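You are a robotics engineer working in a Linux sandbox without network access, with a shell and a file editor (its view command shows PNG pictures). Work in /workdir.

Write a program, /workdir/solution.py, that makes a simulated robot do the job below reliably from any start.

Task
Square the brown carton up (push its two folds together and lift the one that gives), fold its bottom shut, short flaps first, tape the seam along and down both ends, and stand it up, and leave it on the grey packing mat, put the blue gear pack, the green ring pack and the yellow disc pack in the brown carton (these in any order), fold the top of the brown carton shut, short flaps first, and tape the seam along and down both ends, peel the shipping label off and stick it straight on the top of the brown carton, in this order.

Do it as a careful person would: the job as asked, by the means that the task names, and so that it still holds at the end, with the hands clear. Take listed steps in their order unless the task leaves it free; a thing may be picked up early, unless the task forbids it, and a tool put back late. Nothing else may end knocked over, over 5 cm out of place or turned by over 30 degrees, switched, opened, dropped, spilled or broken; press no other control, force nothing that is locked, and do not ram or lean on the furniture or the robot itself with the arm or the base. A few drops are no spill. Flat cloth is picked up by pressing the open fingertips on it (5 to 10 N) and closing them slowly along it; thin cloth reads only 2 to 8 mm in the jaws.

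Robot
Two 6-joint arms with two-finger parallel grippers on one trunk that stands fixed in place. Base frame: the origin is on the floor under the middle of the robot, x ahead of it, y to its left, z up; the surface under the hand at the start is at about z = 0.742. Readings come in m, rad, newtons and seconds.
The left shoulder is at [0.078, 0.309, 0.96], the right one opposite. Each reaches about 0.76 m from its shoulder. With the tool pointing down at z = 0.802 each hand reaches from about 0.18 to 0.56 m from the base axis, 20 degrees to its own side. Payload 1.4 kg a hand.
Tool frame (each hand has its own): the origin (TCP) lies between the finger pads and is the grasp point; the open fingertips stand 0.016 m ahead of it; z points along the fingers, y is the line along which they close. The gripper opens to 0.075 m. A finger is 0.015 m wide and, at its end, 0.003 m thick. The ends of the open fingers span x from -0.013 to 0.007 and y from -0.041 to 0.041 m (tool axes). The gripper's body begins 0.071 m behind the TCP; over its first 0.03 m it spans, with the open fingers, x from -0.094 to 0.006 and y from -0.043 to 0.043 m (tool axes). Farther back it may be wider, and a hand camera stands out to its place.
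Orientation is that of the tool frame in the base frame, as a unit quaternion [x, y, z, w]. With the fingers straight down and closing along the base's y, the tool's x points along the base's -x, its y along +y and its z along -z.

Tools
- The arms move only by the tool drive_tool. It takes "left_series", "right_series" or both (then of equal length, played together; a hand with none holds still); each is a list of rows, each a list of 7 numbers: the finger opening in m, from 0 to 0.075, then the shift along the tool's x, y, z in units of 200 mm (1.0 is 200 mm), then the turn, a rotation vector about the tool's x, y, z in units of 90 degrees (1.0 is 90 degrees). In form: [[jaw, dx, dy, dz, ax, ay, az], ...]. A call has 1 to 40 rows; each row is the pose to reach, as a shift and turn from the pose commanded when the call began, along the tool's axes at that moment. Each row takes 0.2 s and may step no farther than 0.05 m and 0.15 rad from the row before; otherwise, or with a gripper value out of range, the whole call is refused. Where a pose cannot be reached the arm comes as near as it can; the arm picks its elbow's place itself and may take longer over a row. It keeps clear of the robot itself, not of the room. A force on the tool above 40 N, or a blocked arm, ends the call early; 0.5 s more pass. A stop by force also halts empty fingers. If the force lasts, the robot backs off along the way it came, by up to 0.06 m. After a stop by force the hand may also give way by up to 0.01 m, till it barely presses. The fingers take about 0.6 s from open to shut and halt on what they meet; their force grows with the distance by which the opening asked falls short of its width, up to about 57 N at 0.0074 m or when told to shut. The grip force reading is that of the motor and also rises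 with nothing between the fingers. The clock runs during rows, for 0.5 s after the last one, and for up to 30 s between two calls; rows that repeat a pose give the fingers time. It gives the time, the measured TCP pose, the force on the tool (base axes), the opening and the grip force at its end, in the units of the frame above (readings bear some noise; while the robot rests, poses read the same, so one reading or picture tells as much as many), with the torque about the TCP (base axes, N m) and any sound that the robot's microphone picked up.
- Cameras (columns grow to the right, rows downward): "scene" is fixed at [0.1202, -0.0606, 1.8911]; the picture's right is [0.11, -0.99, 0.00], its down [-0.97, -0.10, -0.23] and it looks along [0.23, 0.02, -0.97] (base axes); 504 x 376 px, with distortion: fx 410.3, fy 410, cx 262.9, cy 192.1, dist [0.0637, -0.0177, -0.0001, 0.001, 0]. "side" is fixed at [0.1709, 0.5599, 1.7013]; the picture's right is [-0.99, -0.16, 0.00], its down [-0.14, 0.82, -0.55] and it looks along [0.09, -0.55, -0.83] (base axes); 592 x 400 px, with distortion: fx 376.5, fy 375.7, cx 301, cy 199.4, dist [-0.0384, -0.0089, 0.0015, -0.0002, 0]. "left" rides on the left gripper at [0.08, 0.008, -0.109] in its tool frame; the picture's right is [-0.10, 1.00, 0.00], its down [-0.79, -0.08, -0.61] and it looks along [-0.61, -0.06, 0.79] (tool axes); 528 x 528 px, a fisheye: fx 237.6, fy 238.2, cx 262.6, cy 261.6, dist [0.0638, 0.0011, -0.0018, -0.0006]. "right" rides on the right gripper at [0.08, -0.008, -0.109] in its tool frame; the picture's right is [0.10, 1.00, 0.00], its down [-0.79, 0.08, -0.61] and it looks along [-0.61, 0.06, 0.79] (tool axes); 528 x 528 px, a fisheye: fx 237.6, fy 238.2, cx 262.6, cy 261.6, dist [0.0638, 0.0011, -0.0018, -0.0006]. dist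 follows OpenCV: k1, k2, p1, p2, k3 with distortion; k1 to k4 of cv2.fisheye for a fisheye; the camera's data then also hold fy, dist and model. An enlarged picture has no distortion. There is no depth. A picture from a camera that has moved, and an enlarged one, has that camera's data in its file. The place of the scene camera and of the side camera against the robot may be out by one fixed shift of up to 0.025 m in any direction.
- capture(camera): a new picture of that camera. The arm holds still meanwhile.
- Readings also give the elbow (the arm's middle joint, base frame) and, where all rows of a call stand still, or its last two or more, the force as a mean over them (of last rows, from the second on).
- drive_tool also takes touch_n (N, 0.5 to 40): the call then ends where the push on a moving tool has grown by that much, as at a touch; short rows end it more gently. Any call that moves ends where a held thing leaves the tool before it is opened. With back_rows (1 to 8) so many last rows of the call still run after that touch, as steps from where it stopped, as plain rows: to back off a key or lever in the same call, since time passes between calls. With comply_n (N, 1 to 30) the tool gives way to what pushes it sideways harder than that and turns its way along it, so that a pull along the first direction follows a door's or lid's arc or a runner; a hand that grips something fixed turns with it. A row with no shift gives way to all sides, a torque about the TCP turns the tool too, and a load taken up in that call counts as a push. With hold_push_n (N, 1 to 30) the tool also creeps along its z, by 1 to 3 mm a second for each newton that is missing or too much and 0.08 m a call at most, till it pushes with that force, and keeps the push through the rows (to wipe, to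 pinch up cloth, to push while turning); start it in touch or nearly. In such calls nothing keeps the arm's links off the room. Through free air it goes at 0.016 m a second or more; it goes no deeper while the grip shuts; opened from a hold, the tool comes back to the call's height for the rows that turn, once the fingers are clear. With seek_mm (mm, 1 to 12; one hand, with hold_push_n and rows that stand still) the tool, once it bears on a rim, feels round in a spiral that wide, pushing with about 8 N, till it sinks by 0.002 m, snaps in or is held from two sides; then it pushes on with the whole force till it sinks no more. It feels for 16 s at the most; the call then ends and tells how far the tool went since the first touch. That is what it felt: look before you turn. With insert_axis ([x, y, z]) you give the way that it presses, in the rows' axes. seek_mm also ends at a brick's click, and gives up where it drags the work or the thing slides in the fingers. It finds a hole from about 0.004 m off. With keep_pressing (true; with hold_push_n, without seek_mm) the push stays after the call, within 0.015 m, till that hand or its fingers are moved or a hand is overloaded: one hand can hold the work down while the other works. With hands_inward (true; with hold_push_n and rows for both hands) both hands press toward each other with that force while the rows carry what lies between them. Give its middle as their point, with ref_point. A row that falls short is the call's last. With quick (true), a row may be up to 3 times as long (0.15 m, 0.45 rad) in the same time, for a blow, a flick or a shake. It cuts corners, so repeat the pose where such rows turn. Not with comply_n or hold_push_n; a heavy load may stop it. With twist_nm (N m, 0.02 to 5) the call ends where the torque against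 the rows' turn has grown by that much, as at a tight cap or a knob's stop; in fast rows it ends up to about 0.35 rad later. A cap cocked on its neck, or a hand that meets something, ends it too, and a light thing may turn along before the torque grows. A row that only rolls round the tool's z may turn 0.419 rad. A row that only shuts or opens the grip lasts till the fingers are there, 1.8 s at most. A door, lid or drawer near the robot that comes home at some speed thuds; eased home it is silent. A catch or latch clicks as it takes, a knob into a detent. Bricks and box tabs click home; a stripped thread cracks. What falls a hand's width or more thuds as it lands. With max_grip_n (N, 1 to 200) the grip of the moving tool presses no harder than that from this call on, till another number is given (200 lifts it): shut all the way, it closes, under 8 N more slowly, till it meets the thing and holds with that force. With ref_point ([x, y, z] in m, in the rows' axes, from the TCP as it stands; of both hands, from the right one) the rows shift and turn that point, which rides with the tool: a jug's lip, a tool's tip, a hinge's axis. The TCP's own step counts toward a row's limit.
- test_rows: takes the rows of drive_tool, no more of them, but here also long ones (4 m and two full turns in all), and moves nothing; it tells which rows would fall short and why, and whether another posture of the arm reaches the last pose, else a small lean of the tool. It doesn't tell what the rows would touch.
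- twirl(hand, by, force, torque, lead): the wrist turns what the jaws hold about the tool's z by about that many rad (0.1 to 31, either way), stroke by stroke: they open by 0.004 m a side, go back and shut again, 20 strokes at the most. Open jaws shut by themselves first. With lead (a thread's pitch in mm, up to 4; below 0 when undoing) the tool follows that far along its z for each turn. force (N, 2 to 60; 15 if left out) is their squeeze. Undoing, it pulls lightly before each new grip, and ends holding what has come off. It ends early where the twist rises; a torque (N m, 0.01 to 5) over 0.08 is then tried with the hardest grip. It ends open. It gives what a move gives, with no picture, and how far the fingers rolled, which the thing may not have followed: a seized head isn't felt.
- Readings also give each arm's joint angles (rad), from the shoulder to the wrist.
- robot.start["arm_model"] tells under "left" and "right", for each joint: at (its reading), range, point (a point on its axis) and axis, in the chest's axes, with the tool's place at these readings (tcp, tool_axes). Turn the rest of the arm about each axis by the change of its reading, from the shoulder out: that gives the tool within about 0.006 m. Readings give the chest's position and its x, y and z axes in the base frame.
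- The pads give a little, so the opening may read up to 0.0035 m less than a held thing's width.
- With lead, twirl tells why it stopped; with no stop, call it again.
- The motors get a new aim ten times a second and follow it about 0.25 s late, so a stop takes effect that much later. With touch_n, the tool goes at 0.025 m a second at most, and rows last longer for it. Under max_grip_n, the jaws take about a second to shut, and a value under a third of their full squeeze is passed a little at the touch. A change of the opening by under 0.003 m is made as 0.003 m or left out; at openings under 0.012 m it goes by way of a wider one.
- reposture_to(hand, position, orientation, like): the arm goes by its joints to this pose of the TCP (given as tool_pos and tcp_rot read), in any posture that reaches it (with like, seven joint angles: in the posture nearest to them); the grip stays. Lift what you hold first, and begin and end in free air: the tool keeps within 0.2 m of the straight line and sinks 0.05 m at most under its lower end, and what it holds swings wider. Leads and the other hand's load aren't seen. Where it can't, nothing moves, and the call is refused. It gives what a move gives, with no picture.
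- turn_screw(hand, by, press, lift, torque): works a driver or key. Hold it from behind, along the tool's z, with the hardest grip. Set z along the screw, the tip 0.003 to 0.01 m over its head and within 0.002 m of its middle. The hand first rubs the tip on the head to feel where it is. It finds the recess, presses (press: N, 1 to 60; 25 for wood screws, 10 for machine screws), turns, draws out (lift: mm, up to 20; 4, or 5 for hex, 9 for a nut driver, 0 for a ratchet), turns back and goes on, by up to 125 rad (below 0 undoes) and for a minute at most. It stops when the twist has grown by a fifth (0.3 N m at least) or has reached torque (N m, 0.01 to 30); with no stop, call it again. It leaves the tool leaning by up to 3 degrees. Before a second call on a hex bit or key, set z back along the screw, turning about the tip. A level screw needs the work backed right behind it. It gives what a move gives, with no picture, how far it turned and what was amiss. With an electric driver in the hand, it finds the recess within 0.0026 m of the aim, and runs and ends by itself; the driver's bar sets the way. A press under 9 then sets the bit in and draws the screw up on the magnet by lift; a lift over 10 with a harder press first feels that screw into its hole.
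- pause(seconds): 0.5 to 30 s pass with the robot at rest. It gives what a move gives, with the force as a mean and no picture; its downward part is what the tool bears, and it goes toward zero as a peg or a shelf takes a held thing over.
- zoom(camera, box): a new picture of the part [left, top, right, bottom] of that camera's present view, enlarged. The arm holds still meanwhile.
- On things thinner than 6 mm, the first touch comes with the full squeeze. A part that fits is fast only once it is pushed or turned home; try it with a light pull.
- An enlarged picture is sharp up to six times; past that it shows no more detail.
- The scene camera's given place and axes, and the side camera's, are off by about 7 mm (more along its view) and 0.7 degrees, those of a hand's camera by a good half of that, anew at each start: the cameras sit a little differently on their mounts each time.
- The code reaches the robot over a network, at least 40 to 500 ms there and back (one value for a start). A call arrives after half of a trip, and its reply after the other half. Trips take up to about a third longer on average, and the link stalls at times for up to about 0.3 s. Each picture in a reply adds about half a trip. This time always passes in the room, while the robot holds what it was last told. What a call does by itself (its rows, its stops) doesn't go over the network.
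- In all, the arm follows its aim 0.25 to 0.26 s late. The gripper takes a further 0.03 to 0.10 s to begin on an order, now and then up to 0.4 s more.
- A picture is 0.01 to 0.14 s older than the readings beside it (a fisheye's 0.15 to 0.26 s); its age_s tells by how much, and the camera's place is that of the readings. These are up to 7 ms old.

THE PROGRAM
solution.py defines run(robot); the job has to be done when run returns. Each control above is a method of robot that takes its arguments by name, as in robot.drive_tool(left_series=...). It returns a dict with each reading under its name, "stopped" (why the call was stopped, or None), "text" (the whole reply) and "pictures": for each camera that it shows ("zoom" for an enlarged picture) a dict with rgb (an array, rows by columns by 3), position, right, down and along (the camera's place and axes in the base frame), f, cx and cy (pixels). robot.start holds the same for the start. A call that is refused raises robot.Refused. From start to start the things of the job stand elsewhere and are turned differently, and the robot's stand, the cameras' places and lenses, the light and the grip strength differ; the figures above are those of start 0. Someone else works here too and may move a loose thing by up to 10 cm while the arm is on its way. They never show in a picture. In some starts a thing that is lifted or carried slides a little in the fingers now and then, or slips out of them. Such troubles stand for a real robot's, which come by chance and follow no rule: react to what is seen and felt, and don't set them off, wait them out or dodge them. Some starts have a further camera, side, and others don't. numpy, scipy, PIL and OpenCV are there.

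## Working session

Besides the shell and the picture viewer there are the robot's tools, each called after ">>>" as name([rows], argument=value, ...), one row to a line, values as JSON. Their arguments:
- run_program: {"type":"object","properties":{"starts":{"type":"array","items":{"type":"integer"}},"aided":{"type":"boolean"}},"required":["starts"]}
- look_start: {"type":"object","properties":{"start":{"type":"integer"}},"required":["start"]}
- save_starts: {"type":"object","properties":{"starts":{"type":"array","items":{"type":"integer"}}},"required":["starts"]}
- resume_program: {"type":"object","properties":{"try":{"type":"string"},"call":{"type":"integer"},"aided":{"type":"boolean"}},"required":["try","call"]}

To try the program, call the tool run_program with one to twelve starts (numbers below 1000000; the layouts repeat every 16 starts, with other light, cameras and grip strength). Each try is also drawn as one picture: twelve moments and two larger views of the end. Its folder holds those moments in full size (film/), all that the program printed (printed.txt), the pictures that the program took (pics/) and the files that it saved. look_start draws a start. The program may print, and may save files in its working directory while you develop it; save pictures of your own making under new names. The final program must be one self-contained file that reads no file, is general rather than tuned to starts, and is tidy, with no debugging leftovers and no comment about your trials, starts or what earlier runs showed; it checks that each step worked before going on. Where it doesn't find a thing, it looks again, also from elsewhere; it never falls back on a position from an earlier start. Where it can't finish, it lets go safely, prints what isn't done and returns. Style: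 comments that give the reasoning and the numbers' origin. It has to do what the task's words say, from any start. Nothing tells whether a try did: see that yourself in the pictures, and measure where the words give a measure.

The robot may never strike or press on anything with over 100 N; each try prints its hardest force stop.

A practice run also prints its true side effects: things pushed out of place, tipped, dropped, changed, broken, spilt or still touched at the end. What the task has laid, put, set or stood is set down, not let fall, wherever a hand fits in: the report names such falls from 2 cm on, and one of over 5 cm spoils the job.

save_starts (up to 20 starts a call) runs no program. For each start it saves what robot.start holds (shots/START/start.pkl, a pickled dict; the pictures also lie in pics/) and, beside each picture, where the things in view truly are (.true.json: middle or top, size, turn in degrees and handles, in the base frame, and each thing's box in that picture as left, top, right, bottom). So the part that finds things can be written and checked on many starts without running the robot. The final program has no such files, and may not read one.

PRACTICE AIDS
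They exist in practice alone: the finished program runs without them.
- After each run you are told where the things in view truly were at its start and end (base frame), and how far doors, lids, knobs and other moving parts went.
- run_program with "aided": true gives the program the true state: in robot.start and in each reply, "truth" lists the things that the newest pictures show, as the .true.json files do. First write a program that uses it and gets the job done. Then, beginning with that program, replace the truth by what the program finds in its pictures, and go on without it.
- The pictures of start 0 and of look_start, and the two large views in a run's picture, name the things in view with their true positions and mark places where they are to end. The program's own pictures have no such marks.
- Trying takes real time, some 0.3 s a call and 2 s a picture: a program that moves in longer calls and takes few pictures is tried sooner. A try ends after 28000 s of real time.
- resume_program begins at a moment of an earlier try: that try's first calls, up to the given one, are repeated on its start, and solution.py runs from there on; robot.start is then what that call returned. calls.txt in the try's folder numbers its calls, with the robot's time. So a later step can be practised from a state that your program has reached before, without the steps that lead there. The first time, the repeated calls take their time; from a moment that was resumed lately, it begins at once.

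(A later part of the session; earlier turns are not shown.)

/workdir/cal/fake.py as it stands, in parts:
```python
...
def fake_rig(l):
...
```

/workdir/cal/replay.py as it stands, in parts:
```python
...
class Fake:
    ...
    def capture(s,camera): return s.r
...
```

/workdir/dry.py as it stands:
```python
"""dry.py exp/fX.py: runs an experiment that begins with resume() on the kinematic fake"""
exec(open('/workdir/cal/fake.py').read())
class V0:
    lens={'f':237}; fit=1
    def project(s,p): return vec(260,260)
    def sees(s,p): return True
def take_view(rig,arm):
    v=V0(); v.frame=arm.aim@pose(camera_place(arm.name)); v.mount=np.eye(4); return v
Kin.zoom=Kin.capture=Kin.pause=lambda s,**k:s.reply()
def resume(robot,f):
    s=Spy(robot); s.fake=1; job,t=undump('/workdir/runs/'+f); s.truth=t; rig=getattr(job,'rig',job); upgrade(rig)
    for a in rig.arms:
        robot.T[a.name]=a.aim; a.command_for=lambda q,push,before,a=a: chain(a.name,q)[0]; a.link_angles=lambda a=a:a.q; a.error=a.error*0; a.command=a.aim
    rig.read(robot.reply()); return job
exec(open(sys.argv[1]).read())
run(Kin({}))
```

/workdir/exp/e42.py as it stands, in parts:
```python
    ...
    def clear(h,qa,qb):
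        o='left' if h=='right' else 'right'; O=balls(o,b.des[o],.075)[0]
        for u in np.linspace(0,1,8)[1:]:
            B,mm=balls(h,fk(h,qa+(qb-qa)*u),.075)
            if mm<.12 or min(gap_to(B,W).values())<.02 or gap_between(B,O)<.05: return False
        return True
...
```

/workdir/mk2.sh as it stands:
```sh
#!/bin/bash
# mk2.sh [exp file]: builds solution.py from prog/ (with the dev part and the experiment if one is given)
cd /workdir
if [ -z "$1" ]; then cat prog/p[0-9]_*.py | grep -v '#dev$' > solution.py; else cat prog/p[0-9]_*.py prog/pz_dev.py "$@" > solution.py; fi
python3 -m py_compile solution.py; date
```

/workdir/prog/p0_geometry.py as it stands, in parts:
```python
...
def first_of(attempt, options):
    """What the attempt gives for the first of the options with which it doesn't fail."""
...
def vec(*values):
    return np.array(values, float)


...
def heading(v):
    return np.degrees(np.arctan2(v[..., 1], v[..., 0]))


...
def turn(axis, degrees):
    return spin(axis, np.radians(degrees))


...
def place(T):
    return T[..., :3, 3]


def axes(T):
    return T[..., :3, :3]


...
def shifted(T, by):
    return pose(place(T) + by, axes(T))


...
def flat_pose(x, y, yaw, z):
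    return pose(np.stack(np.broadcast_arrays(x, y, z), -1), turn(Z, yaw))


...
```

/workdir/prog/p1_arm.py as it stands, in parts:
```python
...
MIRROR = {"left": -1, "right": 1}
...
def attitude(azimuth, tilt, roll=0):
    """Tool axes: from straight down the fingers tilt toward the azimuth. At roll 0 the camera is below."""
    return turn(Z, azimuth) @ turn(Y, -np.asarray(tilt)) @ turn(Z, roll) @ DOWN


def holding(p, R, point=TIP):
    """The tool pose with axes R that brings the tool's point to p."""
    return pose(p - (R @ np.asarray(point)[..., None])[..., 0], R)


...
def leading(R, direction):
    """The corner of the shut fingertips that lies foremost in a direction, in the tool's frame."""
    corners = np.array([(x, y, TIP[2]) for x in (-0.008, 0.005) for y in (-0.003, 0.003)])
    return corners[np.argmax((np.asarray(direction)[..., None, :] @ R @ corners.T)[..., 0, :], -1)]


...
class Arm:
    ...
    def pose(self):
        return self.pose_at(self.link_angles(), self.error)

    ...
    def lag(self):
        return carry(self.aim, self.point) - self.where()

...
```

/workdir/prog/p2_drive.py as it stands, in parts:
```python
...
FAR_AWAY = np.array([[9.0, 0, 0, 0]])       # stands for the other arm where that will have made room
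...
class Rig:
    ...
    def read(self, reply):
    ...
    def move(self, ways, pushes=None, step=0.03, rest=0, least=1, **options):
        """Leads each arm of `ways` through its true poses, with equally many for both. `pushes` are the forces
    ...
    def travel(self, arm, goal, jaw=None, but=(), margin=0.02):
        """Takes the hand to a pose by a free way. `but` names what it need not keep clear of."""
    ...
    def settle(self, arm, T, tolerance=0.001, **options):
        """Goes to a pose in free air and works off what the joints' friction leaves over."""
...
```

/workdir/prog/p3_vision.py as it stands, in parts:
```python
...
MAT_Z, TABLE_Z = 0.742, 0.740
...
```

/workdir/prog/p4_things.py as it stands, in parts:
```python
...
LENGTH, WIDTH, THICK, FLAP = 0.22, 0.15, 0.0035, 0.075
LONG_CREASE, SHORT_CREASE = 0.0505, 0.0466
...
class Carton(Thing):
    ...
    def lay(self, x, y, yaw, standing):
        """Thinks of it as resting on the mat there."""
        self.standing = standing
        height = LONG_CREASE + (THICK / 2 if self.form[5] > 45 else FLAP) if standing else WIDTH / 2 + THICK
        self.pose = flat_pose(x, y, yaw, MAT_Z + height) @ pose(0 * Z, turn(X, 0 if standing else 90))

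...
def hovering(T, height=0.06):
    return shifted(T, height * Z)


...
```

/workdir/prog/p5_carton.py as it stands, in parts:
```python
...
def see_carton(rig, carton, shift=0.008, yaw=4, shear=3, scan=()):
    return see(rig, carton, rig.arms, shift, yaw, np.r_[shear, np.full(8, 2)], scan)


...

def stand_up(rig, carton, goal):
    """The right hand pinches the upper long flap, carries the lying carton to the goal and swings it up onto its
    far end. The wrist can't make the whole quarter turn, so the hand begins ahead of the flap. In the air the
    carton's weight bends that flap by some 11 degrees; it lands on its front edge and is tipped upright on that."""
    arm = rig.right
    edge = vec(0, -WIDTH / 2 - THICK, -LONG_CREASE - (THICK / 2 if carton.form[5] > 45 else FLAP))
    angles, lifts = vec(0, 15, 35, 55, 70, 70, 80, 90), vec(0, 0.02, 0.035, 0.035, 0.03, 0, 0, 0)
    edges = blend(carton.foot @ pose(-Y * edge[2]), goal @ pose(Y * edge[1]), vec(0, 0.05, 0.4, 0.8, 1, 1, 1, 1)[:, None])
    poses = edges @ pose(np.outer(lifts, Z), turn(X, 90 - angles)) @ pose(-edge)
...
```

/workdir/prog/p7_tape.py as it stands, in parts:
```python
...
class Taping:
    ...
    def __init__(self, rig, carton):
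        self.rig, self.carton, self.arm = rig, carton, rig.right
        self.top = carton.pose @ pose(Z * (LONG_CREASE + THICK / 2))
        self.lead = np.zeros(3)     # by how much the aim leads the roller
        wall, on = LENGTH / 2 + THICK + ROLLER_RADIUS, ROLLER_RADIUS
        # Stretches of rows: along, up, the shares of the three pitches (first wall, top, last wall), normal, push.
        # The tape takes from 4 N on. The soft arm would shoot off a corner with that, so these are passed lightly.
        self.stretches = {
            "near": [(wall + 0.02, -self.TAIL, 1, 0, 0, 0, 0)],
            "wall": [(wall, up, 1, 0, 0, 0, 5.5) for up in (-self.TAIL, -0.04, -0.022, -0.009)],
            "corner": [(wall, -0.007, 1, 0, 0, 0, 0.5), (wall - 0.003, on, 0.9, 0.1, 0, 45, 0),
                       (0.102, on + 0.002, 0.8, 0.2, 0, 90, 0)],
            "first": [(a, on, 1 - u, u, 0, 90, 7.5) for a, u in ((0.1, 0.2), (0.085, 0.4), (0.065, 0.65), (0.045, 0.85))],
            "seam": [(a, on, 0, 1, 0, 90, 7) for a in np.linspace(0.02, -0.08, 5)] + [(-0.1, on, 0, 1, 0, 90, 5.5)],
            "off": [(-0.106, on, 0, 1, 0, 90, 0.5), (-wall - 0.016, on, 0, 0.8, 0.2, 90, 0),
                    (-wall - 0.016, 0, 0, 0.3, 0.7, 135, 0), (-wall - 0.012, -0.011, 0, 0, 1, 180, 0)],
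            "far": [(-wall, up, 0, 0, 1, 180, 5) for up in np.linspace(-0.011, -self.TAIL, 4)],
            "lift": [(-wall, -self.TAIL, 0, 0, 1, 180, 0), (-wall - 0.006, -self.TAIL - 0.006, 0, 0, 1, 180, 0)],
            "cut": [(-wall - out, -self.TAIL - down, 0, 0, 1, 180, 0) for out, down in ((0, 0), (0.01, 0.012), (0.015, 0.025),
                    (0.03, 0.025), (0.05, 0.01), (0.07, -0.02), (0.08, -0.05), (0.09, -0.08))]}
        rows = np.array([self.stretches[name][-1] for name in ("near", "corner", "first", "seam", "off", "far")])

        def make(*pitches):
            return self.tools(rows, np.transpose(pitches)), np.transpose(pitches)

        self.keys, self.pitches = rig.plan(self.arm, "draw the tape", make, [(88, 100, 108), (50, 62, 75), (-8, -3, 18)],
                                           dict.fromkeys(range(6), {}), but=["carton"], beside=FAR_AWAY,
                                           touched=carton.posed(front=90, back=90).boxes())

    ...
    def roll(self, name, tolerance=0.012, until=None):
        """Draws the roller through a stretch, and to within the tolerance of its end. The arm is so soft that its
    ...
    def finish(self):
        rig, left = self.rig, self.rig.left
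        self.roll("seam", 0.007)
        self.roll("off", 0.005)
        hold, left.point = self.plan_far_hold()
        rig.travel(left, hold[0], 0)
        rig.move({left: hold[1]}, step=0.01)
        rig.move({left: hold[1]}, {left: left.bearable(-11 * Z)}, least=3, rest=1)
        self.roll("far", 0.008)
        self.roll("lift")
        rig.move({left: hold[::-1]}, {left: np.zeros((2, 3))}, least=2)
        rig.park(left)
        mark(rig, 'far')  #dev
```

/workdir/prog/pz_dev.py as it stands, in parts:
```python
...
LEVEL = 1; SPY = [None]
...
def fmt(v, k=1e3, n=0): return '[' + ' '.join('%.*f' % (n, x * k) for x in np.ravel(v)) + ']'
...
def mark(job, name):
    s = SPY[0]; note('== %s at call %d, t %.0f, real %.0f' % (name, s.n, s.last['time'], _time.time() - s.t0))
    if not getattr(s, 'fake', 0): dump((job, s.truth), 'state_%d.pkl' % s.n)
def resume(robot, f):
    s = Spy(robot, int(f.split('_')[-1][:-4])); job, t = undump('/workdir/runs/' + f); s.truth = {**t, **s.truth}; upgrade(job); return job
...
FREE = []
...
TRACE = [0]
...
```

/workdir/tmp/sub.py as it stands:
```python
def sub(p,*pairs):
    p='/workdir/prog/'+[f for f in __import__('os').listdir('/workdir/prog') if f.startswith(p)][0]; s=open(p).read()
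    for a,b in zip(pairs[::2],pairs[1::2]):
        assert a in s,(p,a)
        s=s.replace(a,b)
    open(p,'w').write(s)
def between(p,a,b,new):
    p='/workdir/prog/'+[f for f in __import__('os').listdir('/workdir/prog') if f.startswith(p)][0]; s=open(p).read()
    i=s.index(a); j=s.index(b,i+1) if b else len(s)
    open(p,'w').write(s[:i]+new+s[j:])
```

```bash
cd /workdir; ls exp | tr '\n' ' '; cat exp/e40.py | cut -c1-260; cut -c1-200 runs/057_start19/printed.txt | tail -50
```

```text
e1.py e10.py e11.py e12.py e13.py e14.py e15.py e16.py e17.py e18.py e19.py e2.py e20.py e21.py e22.py e23.py e24.py e25.py e26.py e27.py e28.py e29.py e3.py e30.py e31.py e32.py e33.py e34.py e35.py e36.py e37.py e38.py e39.py e4.py e40.py e41.py e42.py e5.py e6.py e7.py e8.py e9.py f1.py f10.py f11.py f12.py f13.py f2.py f3.py f4.py f5.py f6.py f7.py f8.py f9.py 
def run(robot):
    b = Bot(robot); b.cap('scene')
    Tg=b.mem['Tg']; G1=b.mem['G1']
    b.go(fr_=Z*0,quiet=True); C=b.mem['C']; b.go(right=gun_pose(app(C,V(.22,0,.25)),-C[:3,0],80)@Tg,quiet=True); glide(b,'right',shifted(G1@Tg,Z*.11),n=12,quiet=True); b.go(right=shifted(G1@Tg,Z*.04))
    b.go(right=shifted(G1@Tg,-Z*.002),step=.008,hold=1); b.mass['right']=(0,TIP); b.go(jr=.06,hold=3); b.go(right=shifted(G1@Tg,Z*.1),quiet=True)
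    b.cap('scene'); print(G1); b.show('gun'); C,yaw=box_frame(b); A,B=C[:3,0],C[:3,1]
    RL=ori(yaw+15,50,90); RR=ori(yaw+150,50,-135)
    b.at['left']=contact(RL,-A); b.at['right']=contact(RR,A)
    S=lambda K,off=0,dz=0: dict(left=shifted(squeeze_pose(K,-1,RL,off),Z*dz),right=shifted(squeeze_pose(K,1,RR,off),Z*dz))
    glide(b,'right',S(C,.05,.03)['right'],jr=0,quiet=True); glide(b,'left',S(C,.05,.03)['left'],jl=0,quiet=True)
    b.go(**S(C,.012),hold=1); b.go(**S(C,0),step=.005,fl=A*1,fr_=-A*1,quiet=True); b.go(fl=A*5,fr_=-A*5,n=3,hold=1); see(b); b.cap('side')
    b.go(**S(roll_frame(C,0,.07),0,.002),step=.01,hold=1); see(b)
    for t in (15,30,45,60,75,90):
        b.go(**S(roll_frame(C,t,.07+t*.0004),0,-.005),step=.008,hold=1); see(b); b.cap('side')
    K=roll_frame(C,90,.07+.036); b.go(fl=A*0,fr_=A*0,n=2,quiet=True); b.go(**S(K,.04,.01),quiet=True); b.go(**S(K,.06,.08),quiet=True); see(b); b.show('carton inside')
resumed 351.7 0.0484312121866327 /workdir/runs/056_start19/state.pkl 351.1
t366.8  r [0.426 -0.592 0.804] e [-4 1 -2] [0 1 -0] push [0 -0 1] F [0 1 -3] g21.8
t368.9  r [0.429 -0.595 0.771] e [-1 -2 6] [-1 1 -0] push [0 0 0] F [1 -0 0] g21.8
t370.4  r [0.430 -0.595 0.766] e [-0 -2 1] [-0 0 -0] push [0 0 0] F [-0 -1 1] g59.8
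[[ 0.7071 -0.7071  0.      0.452 ]
 [ 0.7071  0.7071  0.     -0.547 ]
 [ 0.      0.      1.      0.769 ]
 [ 0.      0.      0.      1.    ]]
    red tape gun {'centre': [0.453, -0.554, 0.769], 'yaw': 43.0, 'tilt': 0, 'foot_top_z': [0.74, 0.798], 'handles': [[0.397, -0.631, 0.769]]}
t382.2  l [0.391 -0.019 0.868] e [-1 1 -2] [0 0 -0] push [0 -1 -0] F [-2 2 0] g0.0
t382.2  r [0.440 -0.288 0.863] e [-6 5 -5] [1 2 0] push [0 -1 1] F [4 -2 -2] g0.0
t385.1  l [0.395 -0.033 0.873] e [1 -1 3] [-1 -0 0] push [1 -5 -0] F [-4 7 0] g0.0
t385.1  r [0.440 -0.278 0.864] e [-4 4 -4] [1 1 0] push [-1 4 0] F [2 -6 -1] g0.0
    ang lb=96 fb=90 bb=90 rb=91 lt=1 ft=-0 rt=-0 bt=3 lw=88 bw=93 rw=88
    carton [0.389, -0.161, 0.868] -78.0 90 [0.818, 0.919]
t388.3  l [0.332 -0.050 0.875] e [6 -2 3] [-1 -1 0] push [1 -5 -1] F [3 2 0] g0.0
t388.3  r [0.372 -0.296 0.865] e [-3 1 -5] [1 1 0] push [-0 4 0] F [4 -5 -1] g0.0
    ang lb=96 fb=90 bb=90 rb=91 lt=1 ft=2 rt=-0 bt=3 lw=88 bw=93 rw=88
    carton [0.336, -0.178, 0.861] -73.0 71 [0.813, 0.909]
t390.6  l [0.350 -0.044 0.889] e [-4 -3 -4] [-0 0 -1] push [0 -1 2] F [-2 3 -2] g0.0
t390.6  r [0.399 -0.286 0.885] e [-4 4 -5] [1 2 0] push [-1 3 1] F [-1 -4 -0] g0.0
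    ang lb=95 fb=90 bb=90 rb=91 lt=1 ft=1 rt=-0 bt=3 lw=88 bw=93 rw=87
    carton [0.362, -0.173, 0.886] -69.0 97 [0.835, 0.936]
t393.2  l [0.386 -0.035 0.911] e [-3 -2 0] [-0 -0 -1] push [1 -3 1] F [-4 4 -0] g0.0
t393.2  r [0.434 -0.278 0.910] e [-3 5 2] [1 1 0] push [-1 3 -0] F [-2 -3 1] g0.0
    ang lb=95 fb=90 bb=90 rb=91 lt=1 ft=1 rt=-0 bt=3 lw=87 bw=93 rw=87
    carton [0.4, -0.162, 0.913] -69.0 110 [0.864, 0.963]
t395.8  l [0.423 -0.036 0.927] e [-3 -12 10] [-3 -1 -2] push [0 0 0] F [-5 3 -1] g0.0
t395.8  r [0.468 -0.259 0.922] e [-7 15 8] [3 2 1] push [1 1 -1] F [-5 1 -0] g0.0
    ang lb=95 fb=90 bb=90 rb=91 lt=1 ft=1 rt=-0 bt=3 lw=87 bw=93 rw=87
    carton [0.446, -0.167, 0.933] -62.0 123 [0.886, 0.98]
t398.4  l [0.459 -0.028 0.923] e [-5 -13 12] [-2 -2 -2] push [0 -0 1] F [-6 3 -0] g0.0
t398.4  r [0.508 -0.247 0.927] e [-4 18 19] [5 1 1] push [-0 0 -2] F [-4 2 3] g0.0
    ang lb=95 fb=90 bb=90 rb=91 lt=1 ft=1 rt=0 bt=3 lw=87 bw=93 rw=87
    carton [0.496, -0.152, 0.944] -64.0 136 [0.898, 0.989]
t401.1  l [0.493 -0.019 0.905] e [-5 -11 10] [-2 -1 -2] push [1 -1 0] F [-6 3 0] g0.0
t401.1  r [0.547 -0.236 0.929] e [-1 21 36] [6 -1 2] push [-0 1 -4] F [-5 1 6] g0.0
    ang lb=95 fb=90 bb=90 rb=91 lt=1 ft=1 rt=2 bt=3 lw=87 bw=93 rw=87
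    carton [0.55, -0.138, 0.944] -70.0 149 [0.905, 0.983]
t403.9  l [0.524 -0.008 0.876] e [-4 -8 9] [-1 -1 -1] push [1 -3 -0] F [-5 4 1] g0.0
t403.9  r [0.579 -0.224 0.922] e [3 26 57] [8 -3 2] push [-0 0 -7] F [-2 2 9] g0.0
    ang lb=95 fb=90 bb=90 rb=90 lt=1 ft=1 rt=2 bt=6 lw=88 bw=92 rw=88
    carton [0.586, -0.124, 0.933] -71.0 160 [0.904, 0.962]
   >> ["right hand out of reach, approached as far as the arm can: row 2 (row 2: the arm can't take that pose from this posture; short by 0.003 m and 0.0 rad)"]
  !! reach right -0.251 [-0.2985  1.2949  0.2402  1.6086  0.6981  0.7827]
    ang lb=94 fb=90 bb=90 rb=90 lt=1 ft=1 rt=1 bt=2 lw=88 bw=92 rw=88
    carton [0.633, -0.103, 0.897] -79.0 180 [0.896, 0.899]
    brown carton inside {'top': [0.676, -0.094, 0.821], 'yaw': -79.0}
```

```bash
cd /workdir; cat > tmp/e.py <<'EOF'
exec(open('/workdir/tmp/sub.py').read())
between('p7','''            "cut": [(-wall - out''','''        def make(*pitches)''','''            # The roll keeps the blade from reaching the tape here. Drawn out by 0.095 m, the tape parts at the tail.
            "part": [(-wall - out, up - self.TAIL, 0, u, 1 - u, 180, 0) for out, up, u in (
                (0.04, 0, 0.2), (0.07, 0.015, 0.6), (0.09, 0.035, 1), (0.1, 0.06, 1), (0.1, 0.09, 1))]}
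        rows = np.array([self.stretches[name][-1] for name in ("near", "corner", "first", "seam", "off", "far", "part")])

''')
sub('p7','dict.fromkeys(range(6), {}), but=["carton"], beside=FAR_AWAY,\n                                           touched','dict.fromkeys(range(7), {}), but=["carton"], beside=FAR_AWAY,\n                                           touched',
"        mark(rig, 'far')  #dev\n",'''        self.roll("part", until="snap")\n''')
between('p5','def stand_up(','def stand_up(','') if 0 else None
s=open('/workdir/prog/p5_carton.py').read()
s+='''

def carry_by_ends(rig, carton, goal, over=False):
    """Two fingertips squeeze the end walls, and the carton hangs between them as on an axle while they carry it to
    the goal. To turn it `over`, the axle lies under its centre of mass: tipped past its legs' edge and lifted, it
    swings round by itself."""
    axle = carton.pose @ pose(Z * (-0.042 if over else 0.038))
    height = place(axle)[2] - MAT_Z
    lifted, landed = (0.145, LONG_CREASE + THICK / 2 + 0.042) if over else (height + 0.02, height)

    def grip(arm, frames):
        inward = -MIRROR[arm.name] * X
        walls = frames @ pose(-inward * (LENGTH / 2 + THICK))
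        track = np.concatenate([walls[:1] @ pose(0.02 * Z - 0.03 * inward), walls, walls[-1:] @ pose(0.02 * Z - 0.03 * inward)])

        def make(azimuth, tilt, roll):
            R = attitude(heading(inward) + azimuth, tilt, roll)
            points = leading(R, inward)
            return track @ holding(0 * Z, R, points)[:, None], points

        checks = {k: {"touched": [(frames[np.clip(k - 1, 0, len(frames) - 1)], vec(LENGTH / 2 + THICK, 0.125, 0.125))]}
                  for k in (0, 1, -4 % len(track), -2 % len(track), -1 % len(track))}
        return *rig.plan(arm, "carry the carton", make, [(-55, 0, 55), (40, 55, 80), (-180, 180)], checks,
                         gap=0, but=["carton"], beside=FAR_AWAY), axes(walls) @ inward

    def plan(side):
        edge = vec(0, side * (WIDTH / 2 + THICK), -height)
        tipped = axle @ pose(edge - turn(X, -side * np.linspace(0, 45 * over, 4)) @ edge)
        up = pose(np.r_[place(tipped[-1])[:2], MAT_Z + lifted], axes(axle))
        frames = np.array([*tipped, up, hovering(goal, lifted), hovering(goal, landed)])
        return {arm: grip(arm, frames) for arm in rig.arms}

    grips = first_of(plan, (-1, 1))

    def lead(part, squeeze, **options):
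        rig.move({arm: way[1:-1][part] for arm, (way, _, _) in grips.items()},
                 {arm: squeeze * (inward[part] + 0.12 * Z) for arm, (_, _, inward) in grips.items()}, **options)

    for arm, (way, arm.point, inward) in grips.items():
        rig.travel(arm, way[0], 0)
        rig.settle(arm, shifted(way[1], -0.008 * inward[0]), 0.002, step=0.012)
    lead(0, 1, step=0.004)
    lead(0, 5, least=3, rest=2)
    lead(slice(1, 5), 5, step=0.01, least=2)
    swung(rig)  #dev
    lead(5, 5, step=0.01, rest=10)
    swung(rig)  #dev
    lead(6, 5, step=0.005, rest=2)
    swung(rig, 1)  #dev
    lead(6, 0, least=3)
    rig.move({arm: way[-1] for arm, (way, _, _) in grips.items()}, step=0.01)
    if over:
        carton.form = np.r_[180 - carton.form[0], carton.form[[7, 6, 5, 8, 3, 2, 1, 4]]]
    carton.lay(*place(goal)[:2], heading(goal[:3, 0]), True)
'''
open('/workdir/prog/p5_carton.py','w').write(s)
open('/workdir/prog/pz_dev.py','a').write('''def swung(rig, n=5):
    if not TRACE[0] or SPY[0].fake: return
    for k in range(n):
        r = rig.read(rig.robot.capture(camera='scene')); t = SPY[0].truth['brown carton']; print('   swing %.1f' % r['time'], fmt(t['centre']), t['yaw'], t['tilt'], *(a.name[0] + fmt(-a.lag()) for a in rig.arms))
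''')
EOF
python3 tmp/e.py; cat > exp/f14.py <<'EOF'

def run(robot):
    global LEVEL; LEVEL=3
    rig=resume(robot,'090_start22/state_331.pkl'); L,R=rig.arms; carton=rig.things[0]; TRACE[:]=99,'b'
    m=place(rig.mat); y=np.clip(-.12,m[1]+.06,m[1]+.09); goal=flat_pose(np.clip(.42,m[0]-.075,m[0]+.075),y,-85,MAT_Z)
    carry_by_ends(rig,carton,goal,True); see_carton(rig,carton,.02,6); mark(rig,'turned')
EOF
./mk2.sh exp/f14.py; python3 dry.py exp/f14.py | tail; cat > tmp/k5.py <<'EOF'
exec(open('/workdir/cal/fake.py').read()); LEVEL=int(sys.argv[1])
for l in (map(int,sys.argv[2:]) if sys.argv[2:] else (0,1,2,3,4,5,7,8,10)):
    t0=time.time(); FREE.clear(); rig=fake_rig(l); carton,gun=rig.things[:2]; L,R=rig.arms
    m=place(rig.mat); y=np.clip(-.12,m[1]+.06,m[1]+.09); carton.form[:5]=87,90,102,90,102
    carton.lay(max(.42,m[0]-.14),y,-85,True); goal=flat_pose(np.clip(.42,m[0]-.075,m[0]+.075),y,-85,MAT_Z)
    try: carry_by_ends(rig,carton,goal,True)
    except Mishap as e: print(e)
    print(l,fmt(place(carton.pose)),fmt([f for f,n in FREE],1,2),'%.0fs'%(time.time()-t0))
EOF
python3 tmp/k5.py 3
```

```text
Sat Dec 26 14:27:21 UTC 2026
   plan l carry the carton 1.00 [0 55 109]
   plan r carry the carton 1.00 [-7 55 157]
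== turned at call 13, t 0, real 0
   plan l carry the carton 1.00 [3 54 88]
   plan r carry the carton 1.00 [-9 55 -150]
0 [420 -160 794] [1.00 1.00] 0s
   plan l carry the carton 1.00 [-3 56 -64]
   plan r carry the carton 1.00 [-15 55 146]
1 [420 -210 794] [1.00 1.00] 0s
   plan l carry the carton 1.00 [-82 55 103]
   plan r carry the carton 1.00 [-15 55 146]
2 [420 -210 794] [1.00 1.00] 0s
   plan l carry the carton 1.00 [-82 55 103]
   plan r carry the carton 1.00 [0 55 -173]
3 [420 -120 794] [1.00 1.00] 0s
   plan l carry the carton 1.00 [-82 55 103]
   plan r carry the carton 1.00 [-17 58 166]
4 [510 -160 794] [1.00 1.00] 0s
   plan l carry the carton 1.00 [-82 55 103]
   plan r carry the carton 1.00 [-24 51 170]
5 [460 -260 794] [1.00 1.00] 0s
   plan l carry the carton 1.00 [-82 55 103]
   plan r carry the carton 1.00 [-19 59 142]
7 [510 -210 794] [1.00 1.00] 0s
   plan l carry the carton 1.00 [3 54 88]
   plan r carry the carton 1.00 [0 55 -173]
8 [420 -120 794] [1.00 1.00] 0s
   plan l carry the carton 1.00 [-82 55 103]
   plan r carry the carton 1.00 [0 55 -173]
10 [420 -90 794] [1.00 1.00] 0s
```

>>> resume_program(try="090_start22", call=331, aided=true)

```text
start 22: the program crashed; ended at 552 s after 4 calls; force stops 1, the hardest at 40 N; side effects: pk carton left bottom is still touched; picture: runs/093_start22/film.png
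truly, at the start (base frame, m): grey packing mat top [0.385, -0.25, 0.742], turned -90.0 degrees; blue gear pack middle [0.365, 0.194, 0.754], turned -23.0 degrees; brown carton inside top [0.38, -0.178, 0.82], turned -172.0 degrees; green ring pack middle [0.233, 0.035, 0.755], turned -68.0 degrees; yellow disc pack middle [0.452, 0.069, 0.754], turned 3.0 degrees; shipping label middle [0.55, 0.064, 0.815], turned -101.0 degrees; brown carton left wall middle [0.42, -0.217, 0.75], turned to 2.0 degrees (shut 90.0, open 0.0); brown carton left bottom flap middle [0.409, -0.133, 0.75], turned to 0.0 degrees (shut 90.0, open 0.0); brown carton left top flap middle [0.432, -0.302, 0.75], turned to 0.0 degrees (shut 90.0, open 0.0); brown carton front bottom flap middle [0.374, -0.134, 0.744], turned to 0.0 degrees (shut 90.0, open 0.0); brown carton front top flap middle [0.397, -0.31, 0.744], turned to 0.0 degrees (shut 90.0, open 0.0); brown carton back wall middle [0.237, -0.242, 0.753], turned to 178.0 degrees (shut 90.0, open 0.0); brown carton back bottom flap middle [0.225, -0.154, 0.753], turned to 0.0 degrees (shut 90.0, open 0.0); brown carton back top flap middle [0.249, -0.33, 0.753], turned to 0.0 degrees (shut 90.0, open 0.0); brown carton right bottom flap middle [0.191, -0.163, 0.746], turned to -0.0 degrees (shut 90.0, open 0.0); leaflet middle [0.707, -0.406, 0.873], turned -94.0 degrees
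truly, at the end (base frame, m): brown carton middle [0.338, -0.2, 0.869], turned -82.0 degrees; grey packing mat top [0.385, -0.25, 0.742], turned -90.0 degrees; blue gear pack middle [0.365, 0.194, 0.754], turned -23.0 degrees; brown carton inside top [0.414, -0.189, 0.913], turned -82.0 degrees; green ring pack middle [0.233, 0.035, 0.755], turned -68.0 degrees; yellow disc pack middle [0.452, 0.069, 0.754], turned 3.0 degrees; shipping label middle [0.55, 0.064, 0.815], turned -101.0 degrees; brown carton left bottom flap middle [0.403, -0.119, 0.907], turned to 102.3 degrees (shut 90.0, open 0.0); brown carton left wall middle [0.399, -0.082, 0.868], turned to 87.4 degrees (shut 90.0, open 0.0); red tape gun middle [0.519, -0.57, 0.77], turned 111.0 degrees; brown carton back bottom flap middle [0.461, -0.19, 0.942], turned to 53.0 degrees (shut 90.0, open 0.0); brown carton back wall middle [0.491, -0.186, 0.869], turned to 92.6 degrees (shut 90.0, open 0.0); brown carton left top flap middle [0.399, -0.083, 0.783], turned to 1.0 degrees (shut 90.0, open 0.0); brown carton front bottom flap middle [0.368, -0.196, 0.942], turned to 53.3 degrees (shut 90.0, open 0.0); brown carton back top flap middle [0.488, -0.186, 0.78], turned to 3.9 degrees (shut 90.0, open 0.0); brown carton right bottom flap middle [0.426, -0.266, 0.907], turned to 102.3 degrees (shut 90.0, open 0.0)
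truly, parts that move: brown carton left wall turns from 90 (shut) to 0 (open) degrees: 2 at the start, 2 to 87.6 on the way, 87.4 at the end; brown carton left bottom flap turns from 90 (shut) to 0 (open) degrees: 0 at the start, 0 to 102.3 on the way, 102.3 at the end; brown carton left top flap turns from 90 (shut) to 0 (open) degrees: 0 at the start, 0 to 1.1 on the way, 1 at the end; brown carton front bottom flap turns from 90 (shut) to 0 (open) degrees: 0 at the start, 0 to 58.9 on the way, 53.3 at the end; brown carton front top flap turns from 90 (shut) to 0 (open) degrees: 0 at the start, 0 to 1.5 on the way, 1.3 at the end; brown carton back wall turns from 90 (shut) to 0 (open) degrees: 178 at the start, 92.4 to 178 on the way, 92.6 at the end; brown carton back bottom flap turns from 90 (shut) to 0 (open) degrees: 0 at the start, 0 to 53.4 on the way, 53 at the end; brown carton back top flap turns from 90 (shut) to 0 (open) degrees: 0 at the start, 0 to 3.9 on the way, 3.9 at the end
   plan l carry the carton 1.00 [0 55 109]
   plan r carry the carton 1.00 [-9 55 147]
   >> 335 ['stopped in row 4 (left hand): the arm was blocked (hand on something outside); the commanded pose is now the measured one']
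Traceback (most recent call last):
  File "solution.py", line 2076, in run
    carry_by_ends(rig,carton,goal,True); see_carton(rig,carton,.02,6); mark(rig,'turned')
    ~~~~~~~~~~~~~^^^^^^^^^^^^^^^^^^^^^^
  File "solution.py", line 1614, in carry_by_ends
    rig.settle(arm, shifted(way[1], -0.008 * inward[0]), 0.002, step=0.012)
    ~~~~~~~~~~^^^^^^^^^^^^^^^^^^^^^^^^^^^^^^^^^^^^^^^^^^^^^^^^^^^^^^^^^^^^^
  File "solution.py", line 657, in settle
    self.shift(arm, 0.7 * miss, rest=1)
    ~~~~~~~~~~^^^^^^^^^^^^^^^^^^^^^^^^^
  File "solution.py", line 563, in shift
    self.move({arm: shifted(arm.aim, by)}, None if push is None else {arm: push}, **options)
    ~~~~~~~~~^^^^^^^^^^^^^^^^^^^^^^^^^^^^^^^^^^^^^^^^^^^^^^^^^^^^^^^^^^^^^^^^^^^^^^^^^^^^^^^
  File "solution.py", line 513, in move
    self.send(commands, rest, options)
    ~~~~~~~~~^^^^^^^^^^^^^^^^^^^^^^^^^
  File "solution.py", line 538, in send
    raise Mishap(f"a move was cut short ({reply['stopped'] or 'out of reach'})")
<run_path>.Mishap: a move was cut short (stopped in row 4 (left hand): the arm was blocked (hand on something outside); the commanded pose is now the measured one)
```

```bash
cd /workdir; tail -32 runs/073_start22/solution.py | cut -c1-260; cut -c1-200 runs/073_start22/printed.txt | tail; tail -25 runs/072_start22/solution.py | cut -c1-260; cat cal/fake.py | cut -c1-260
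```

```text
    FREE.append((free, arm.name[0] + '.' + what))
    if not (LEVEL >= 3 or LEVEL >= 1 and free < 0.3): return
    o = []
    for T, (k, special) in zip(way, checks.items()):
        s = {**scene, **special}; f = rig.freedom(arm, T[None], **s)[0]; q, room = arm.joints(T); sp = arm.spheres(q, s.get('gap')); but = s.get('but', ())
        if f > free + .1 or f > .9: continue
        d = {n: box_gaps(sp, b) for n, b in rig.boxes.items() if n not in but and n != 'table'}
        d.update({t.name.split()[0] + str(j): box_gaps(sp, b) for t in rig.things if t not in but for j, b in enumerate(t.boxes())})
        behind = (carry(T, TIP) - sp[:, :3]) @ T[:3, 2]; behind[HAND_SPHERES:] = 1
        d.update({'T%d' % j: np.where(behind < .02, 1, box_gaps(sp, b)) for j, b in enumerate([*s.get('touched', ()), rig.boxes['table']])})
        am = np.clip(.2 * behind, .005, .02); n = min(d, key=lambda n: (d[n] / am).min()); i = (d[n] / am).argmin()
        other = s.get('beside'); ap = sphere_gap(sp, rig.other(arm).body() if other is None else other)
        m = np.r_[q - arm.error[:6] - JOINT_LOW, JOINT_HIGH - q + arm.error[:6]]; j = 'reach' if m.min() > room + 1e-6 else 'j%d%s' % (m.argmin() % 6 + 1, '-+'[m.argmin() // 6])
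        o.append('%d:%s' % (k, j if abs(room / .2 - f) < 1e-6 else 'arm%.0f' % (ap * 1e3) if abs((ap - .01) / .03 - f) < 1e-6 else '%s#%d=%.0f' % (n, i, d[n][i] * 1e3)))
    print('   plan %s %s %.2f' % (arm.name[0], what, free), '[' + ' '.join('%.0f' % (v * 1e3 if abs(v) < .3 else v) for v in values) + ']', *o)

def zoom(rig,arm,p,size):
    v=take_view(rig,arm); px=v.project(p); d=norm(p-place(v.frame)); h=max(v.lens['f']*size/d/2,30); px=np.clip(px,h,527-h)
    rig.robot.zoom(camera=arm.name,box=[int(px[0]-h),int(px[1]-h),int(px[0]+h),int(px[1]+h)]); return v
def run(robot):
    global LEVEL; LEVEL=3
    rig=resume(robot,'072_start22/state_65.pkl'); carton,gun,feeder=rig.things[:3]; L,R=rig.arms
    p=vec(.40,-.225,.7525); A=attitude(-82,55,-90); d=turn(Z,-82)@X
    def Z0(w):
        zoom(rig,R,p,.1); t=SPY[0].truth['shipping label']; print(w,t['centre'],t['yaw'],t['tilt'],t['foot_top_z'],L.gap,fmt(L.force,1),fmt(L.where()))
    G=holding(p-d*.007+Z*.003,A)
    P=holding(p+d*.014+Z*.002,attitude(60,35,0)); rig.set_jaw(R,0); rig.move({R:shifted(P,Z*.02)}); rig.move({R:P},step=.005); rig.move({R:P},{R:-8*Z},least=3,rest=1)
    rig.move({L:shifted(G,Z*.002)},{L:0*Z},rest=1); rig.set_jaw(L,.012); Z0('open')
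    for k in range(6):
        rig.shift(L,-d*.012+Z*.001,step=.003,rest=1); Z0('back')
    rig.shift(L,-d*.03+Z*.03,step=.01,rest=1); Z0('away')
    rig.move({R:shifted(P,Z*.02)},{R:0*Z}); Z0('free')
open [0.401, -0.229, 0.757] -173.0 2 [0.751, 0.763] 0.0122 [0 -0 -1] [400 -221 762]
back [0.401, -0.229, 0.753] -173.0 2 [0.751, 0.756] 0.0122 [1 -4 -2] [399 -210 762]
back [0.401, -0.229, 0.753] -173.0 2 [0.751, 0.756] 0.0122 [3 -4 -2] [396 -198 762]
back [0.401, -0.229, 0.753] -173.0 2 [0.751, 0.756] 0.0122 [2 -4 -2] [395 -186 762]
back [0.401, -0.229, 0.753] -173.0 2 [0.751, 0.756] 0.0122 [2 -4 -3] [392 -173 762]
back [0.401, -0.229, 0.753] -173.0 2 [0.751, 0.756] 0.0122 [2 -3 -2] [391 -161 762]
back [0.401, -0.229, 0.753] -173.0 2 [0.751, 0.756] 0.0122 [2 -4 -3] [389 -148 762]
away [0.401, -0.229, 0.753] -173.0 2 [0.751, 0.756] 0.0122 [0 -3 -3] [385 -118 790]
free [0.401, -0.229, 0.754] -173.0 2 [0.751, 0.756] 0.0122 [1 -2 -2] [385 -117 790]
        d.update({'T%d' % j: np.where(behind < .02, 1, box_gaps(sp, b)) for j, b in enumerate([*s.get('touched', ()), rig.boxes['table']])})
        am = np.clip(.2 * behind, .005, .02); n = min(d, key=lambda n: (d[n] / am).min()); i = (d[n] / am).argmin()
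        other = s.get('beside'); ap = sphere_gap(sp, rig.other(arm).body() if other is None else other)
        m = np.r_[q - arm.error[:6] - JOINT_LOW, JOINT_HIGH - q + arm.error[:6]]; j = 'reach' if m.min() > room + 1e-6 else 'j%d%s' % (m.argmin() % 6 + 1, '-+'[m.argmin() // 6])
        o.append('%d:%s' % (k, j if abs(room / .2 - f) < 1e-6 else 'arm%.0f' % (ap * 1e3) if abs((ap - .01) / .03 - f) < 1e-6 else '%s#%d=%.0f' % (n, i, d[n][i] * 1e3)))
    print('   plan %s %s %.2f' % (arm.name[0], what, free), '[' + ' '.join('%.0f' % (v * 1e3 if abs(v) < .3 else v) for v in values) + ']', *o)

def zoom(rig,arm,p,size):
    v=take_view(rig,arm); px=v.project(p); d=norm(p-place(v.frame)); h=max(v.lens['f']*size/d/2,30); px=np.clip(px,h,527-h)
    rig.robot.zoom(camera=arm.name,box=[int(px[0]-h),int(px[1]-h),int(px[0]+h),int(px[1]+h)]); return v
def run(robot):
    global LEVEL; LEVEL=3
    rig=resume(robot,'070_start22/state_52.pkl'); carton,gun,feeder=rig.things[:3]; L,R=rig.arms
    p=vec(.40,-.225,.7525); A=attitude(-82,55,-90); d=turn(Z,-82)@X
    def Z0(w):
        zoom(rig,R,p,.14); t=SPY[0].truth['shipping label']; print(w,t['centre'],t['yaw'],t['tilt'],t['foot_top_z'],L.gap,fmt(L.force,1),fmt(L.where()))
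    rig.travel(R,holding(p+vec(-.01,-.06,.03),attitude(60,50,0)),OPEN)
    G=holding(p-d*.007+Z*.003,A)
    rig.travel(L,shifted(G,Z*.04)); rig.settle(L,shifted(G,Z*.012),step=.01); Z0('near')
    rig.move({L:shifted(G,Z*.004)},step=.003,rest=1); Z0('4mm')
    rig.move({L:G},{L:-Z*2},step=.003,rest=2); Z0('down'); mark(rig,'down')
    rig.move({L:shifted(G,Z*.002)},{L:0*Z},rest=1); rig.set_jaw(L,.012); Z0('open')
    for k in range(3):
        rig.shift(L,-d*.008+Z*.002,step=.003,rest=1); Z0('back')
    rig.shift(L,-d*.03+Z*.03,step=.01,rest=1); Z0('away')
"""kinematic stand-in for the robot, to test reach and free ways on all layouts"""
exec(open('/workdir/cal/replay.py').read())
import json
def load_truth(s):
    T={}
    for f in glob.glob('/workdir/shots/%d/pics/*.true.json'%s):
        d=json.load(open(f))
        for t in (d if isinstance(d,list) else d.get('things',d)): T[t['name']]=t
    return T
class Kin:
    class Refused(Exception): pass
    def __init__(s,truth):
        s.T={h:pose((.27,-MIRROR[h]*.47,1.03),attitude(-MIRROR[h]*30,15)) for h in MIRROR}; s.gap={h:.075 for h in MIRROR}; s.start=s.reply(); s.start['truth']=list(truth.values()); s.held=.003
    def reply(s):
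        r=dict(text='',stopped=None,time=0)
        for h in MIRROR: r.update({h+'_tool_pos':place(s.T[h]),h+'_tcp_rot':Rotation.from_matrix(axes(s.T[h])).as_quat(),h+'_finger_gap':s.gap[h],h+'_ft_force':[0,0,0]})
        return r
    def drive_tool(s,**kw):
        for h in MIRROR:
            if h+'_series' in kw: r=np.array(kw[h+'_series'][-1]); s.T[h]=s.T[h]@pose(r[1:4]*.2,from_rotvec(r[4:]*math.pi/2)); s.gap[h]=max(r[0],s.held)
        return s.reply()
    def reposture_to(s,**kw): return s.reply()
def fake_rig(l):
    T=load_truth(l); spy=Spy(Kin(T)); spy.fake=1; rig=Rig(spy); rig.mat=flat_pose(*MATS[l],0,MAT_Z)
    rig.boxes['leaflet']=rig.mat@pose((0.39,-0.09,0.07),turn(Y,36)),vec(.11,.3,.2)
    for a in rig.arms: a.command_for=lambda q,push,before,a=a: chain(a.name,q)[0]; a.link_angles=lambda a=a:a.q; a.error=a.error*0
    rig.lose_step(rig.arms)
    c=Carton(); t=T['brown carton inside']; p=carry(tpose(t,np.eye(4),'top'),vec(.075,.045,0)); c.lay(p[0],p[1],t['yaw'],False)
    gun=new_gun(); gun.pose=flat_pose(MATS[l][0]-.016,MATS[l][1]-.341,10,.769); fe=new_feeder(); fe.pose=tpose(T['shipping label'],np.eye(4))@pose(-LABEL_PLACE)
    ps=[new_pack(k) for k in PACK_SIZES]
    for p,n in zip(ps,('blue gear pack','green ring pack','yellow disc pack')): p.pose=tpose(T[n],np.eye(4))
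    rig.things=[c,gun,fe]+ps
    return rig
def take_view(rig,arm):
    class V: frame=arm.aim@pose(camera_place(arm.name)); mount=np.eye(4)
    return V
def _fit(self,*a,**k): self.share=1; return 1
Thing.fit=_fit
Carton.scan=lambda *a:None

_pick_up=pick_up
def pick_up(rig,arm,thing,grip,opening,width,*a,**k):
    rig.robot.r.held=width; _pick_up(rig,arm,thing,grip,opening,width,*a,**k); rig.robot.r.held=.003
```

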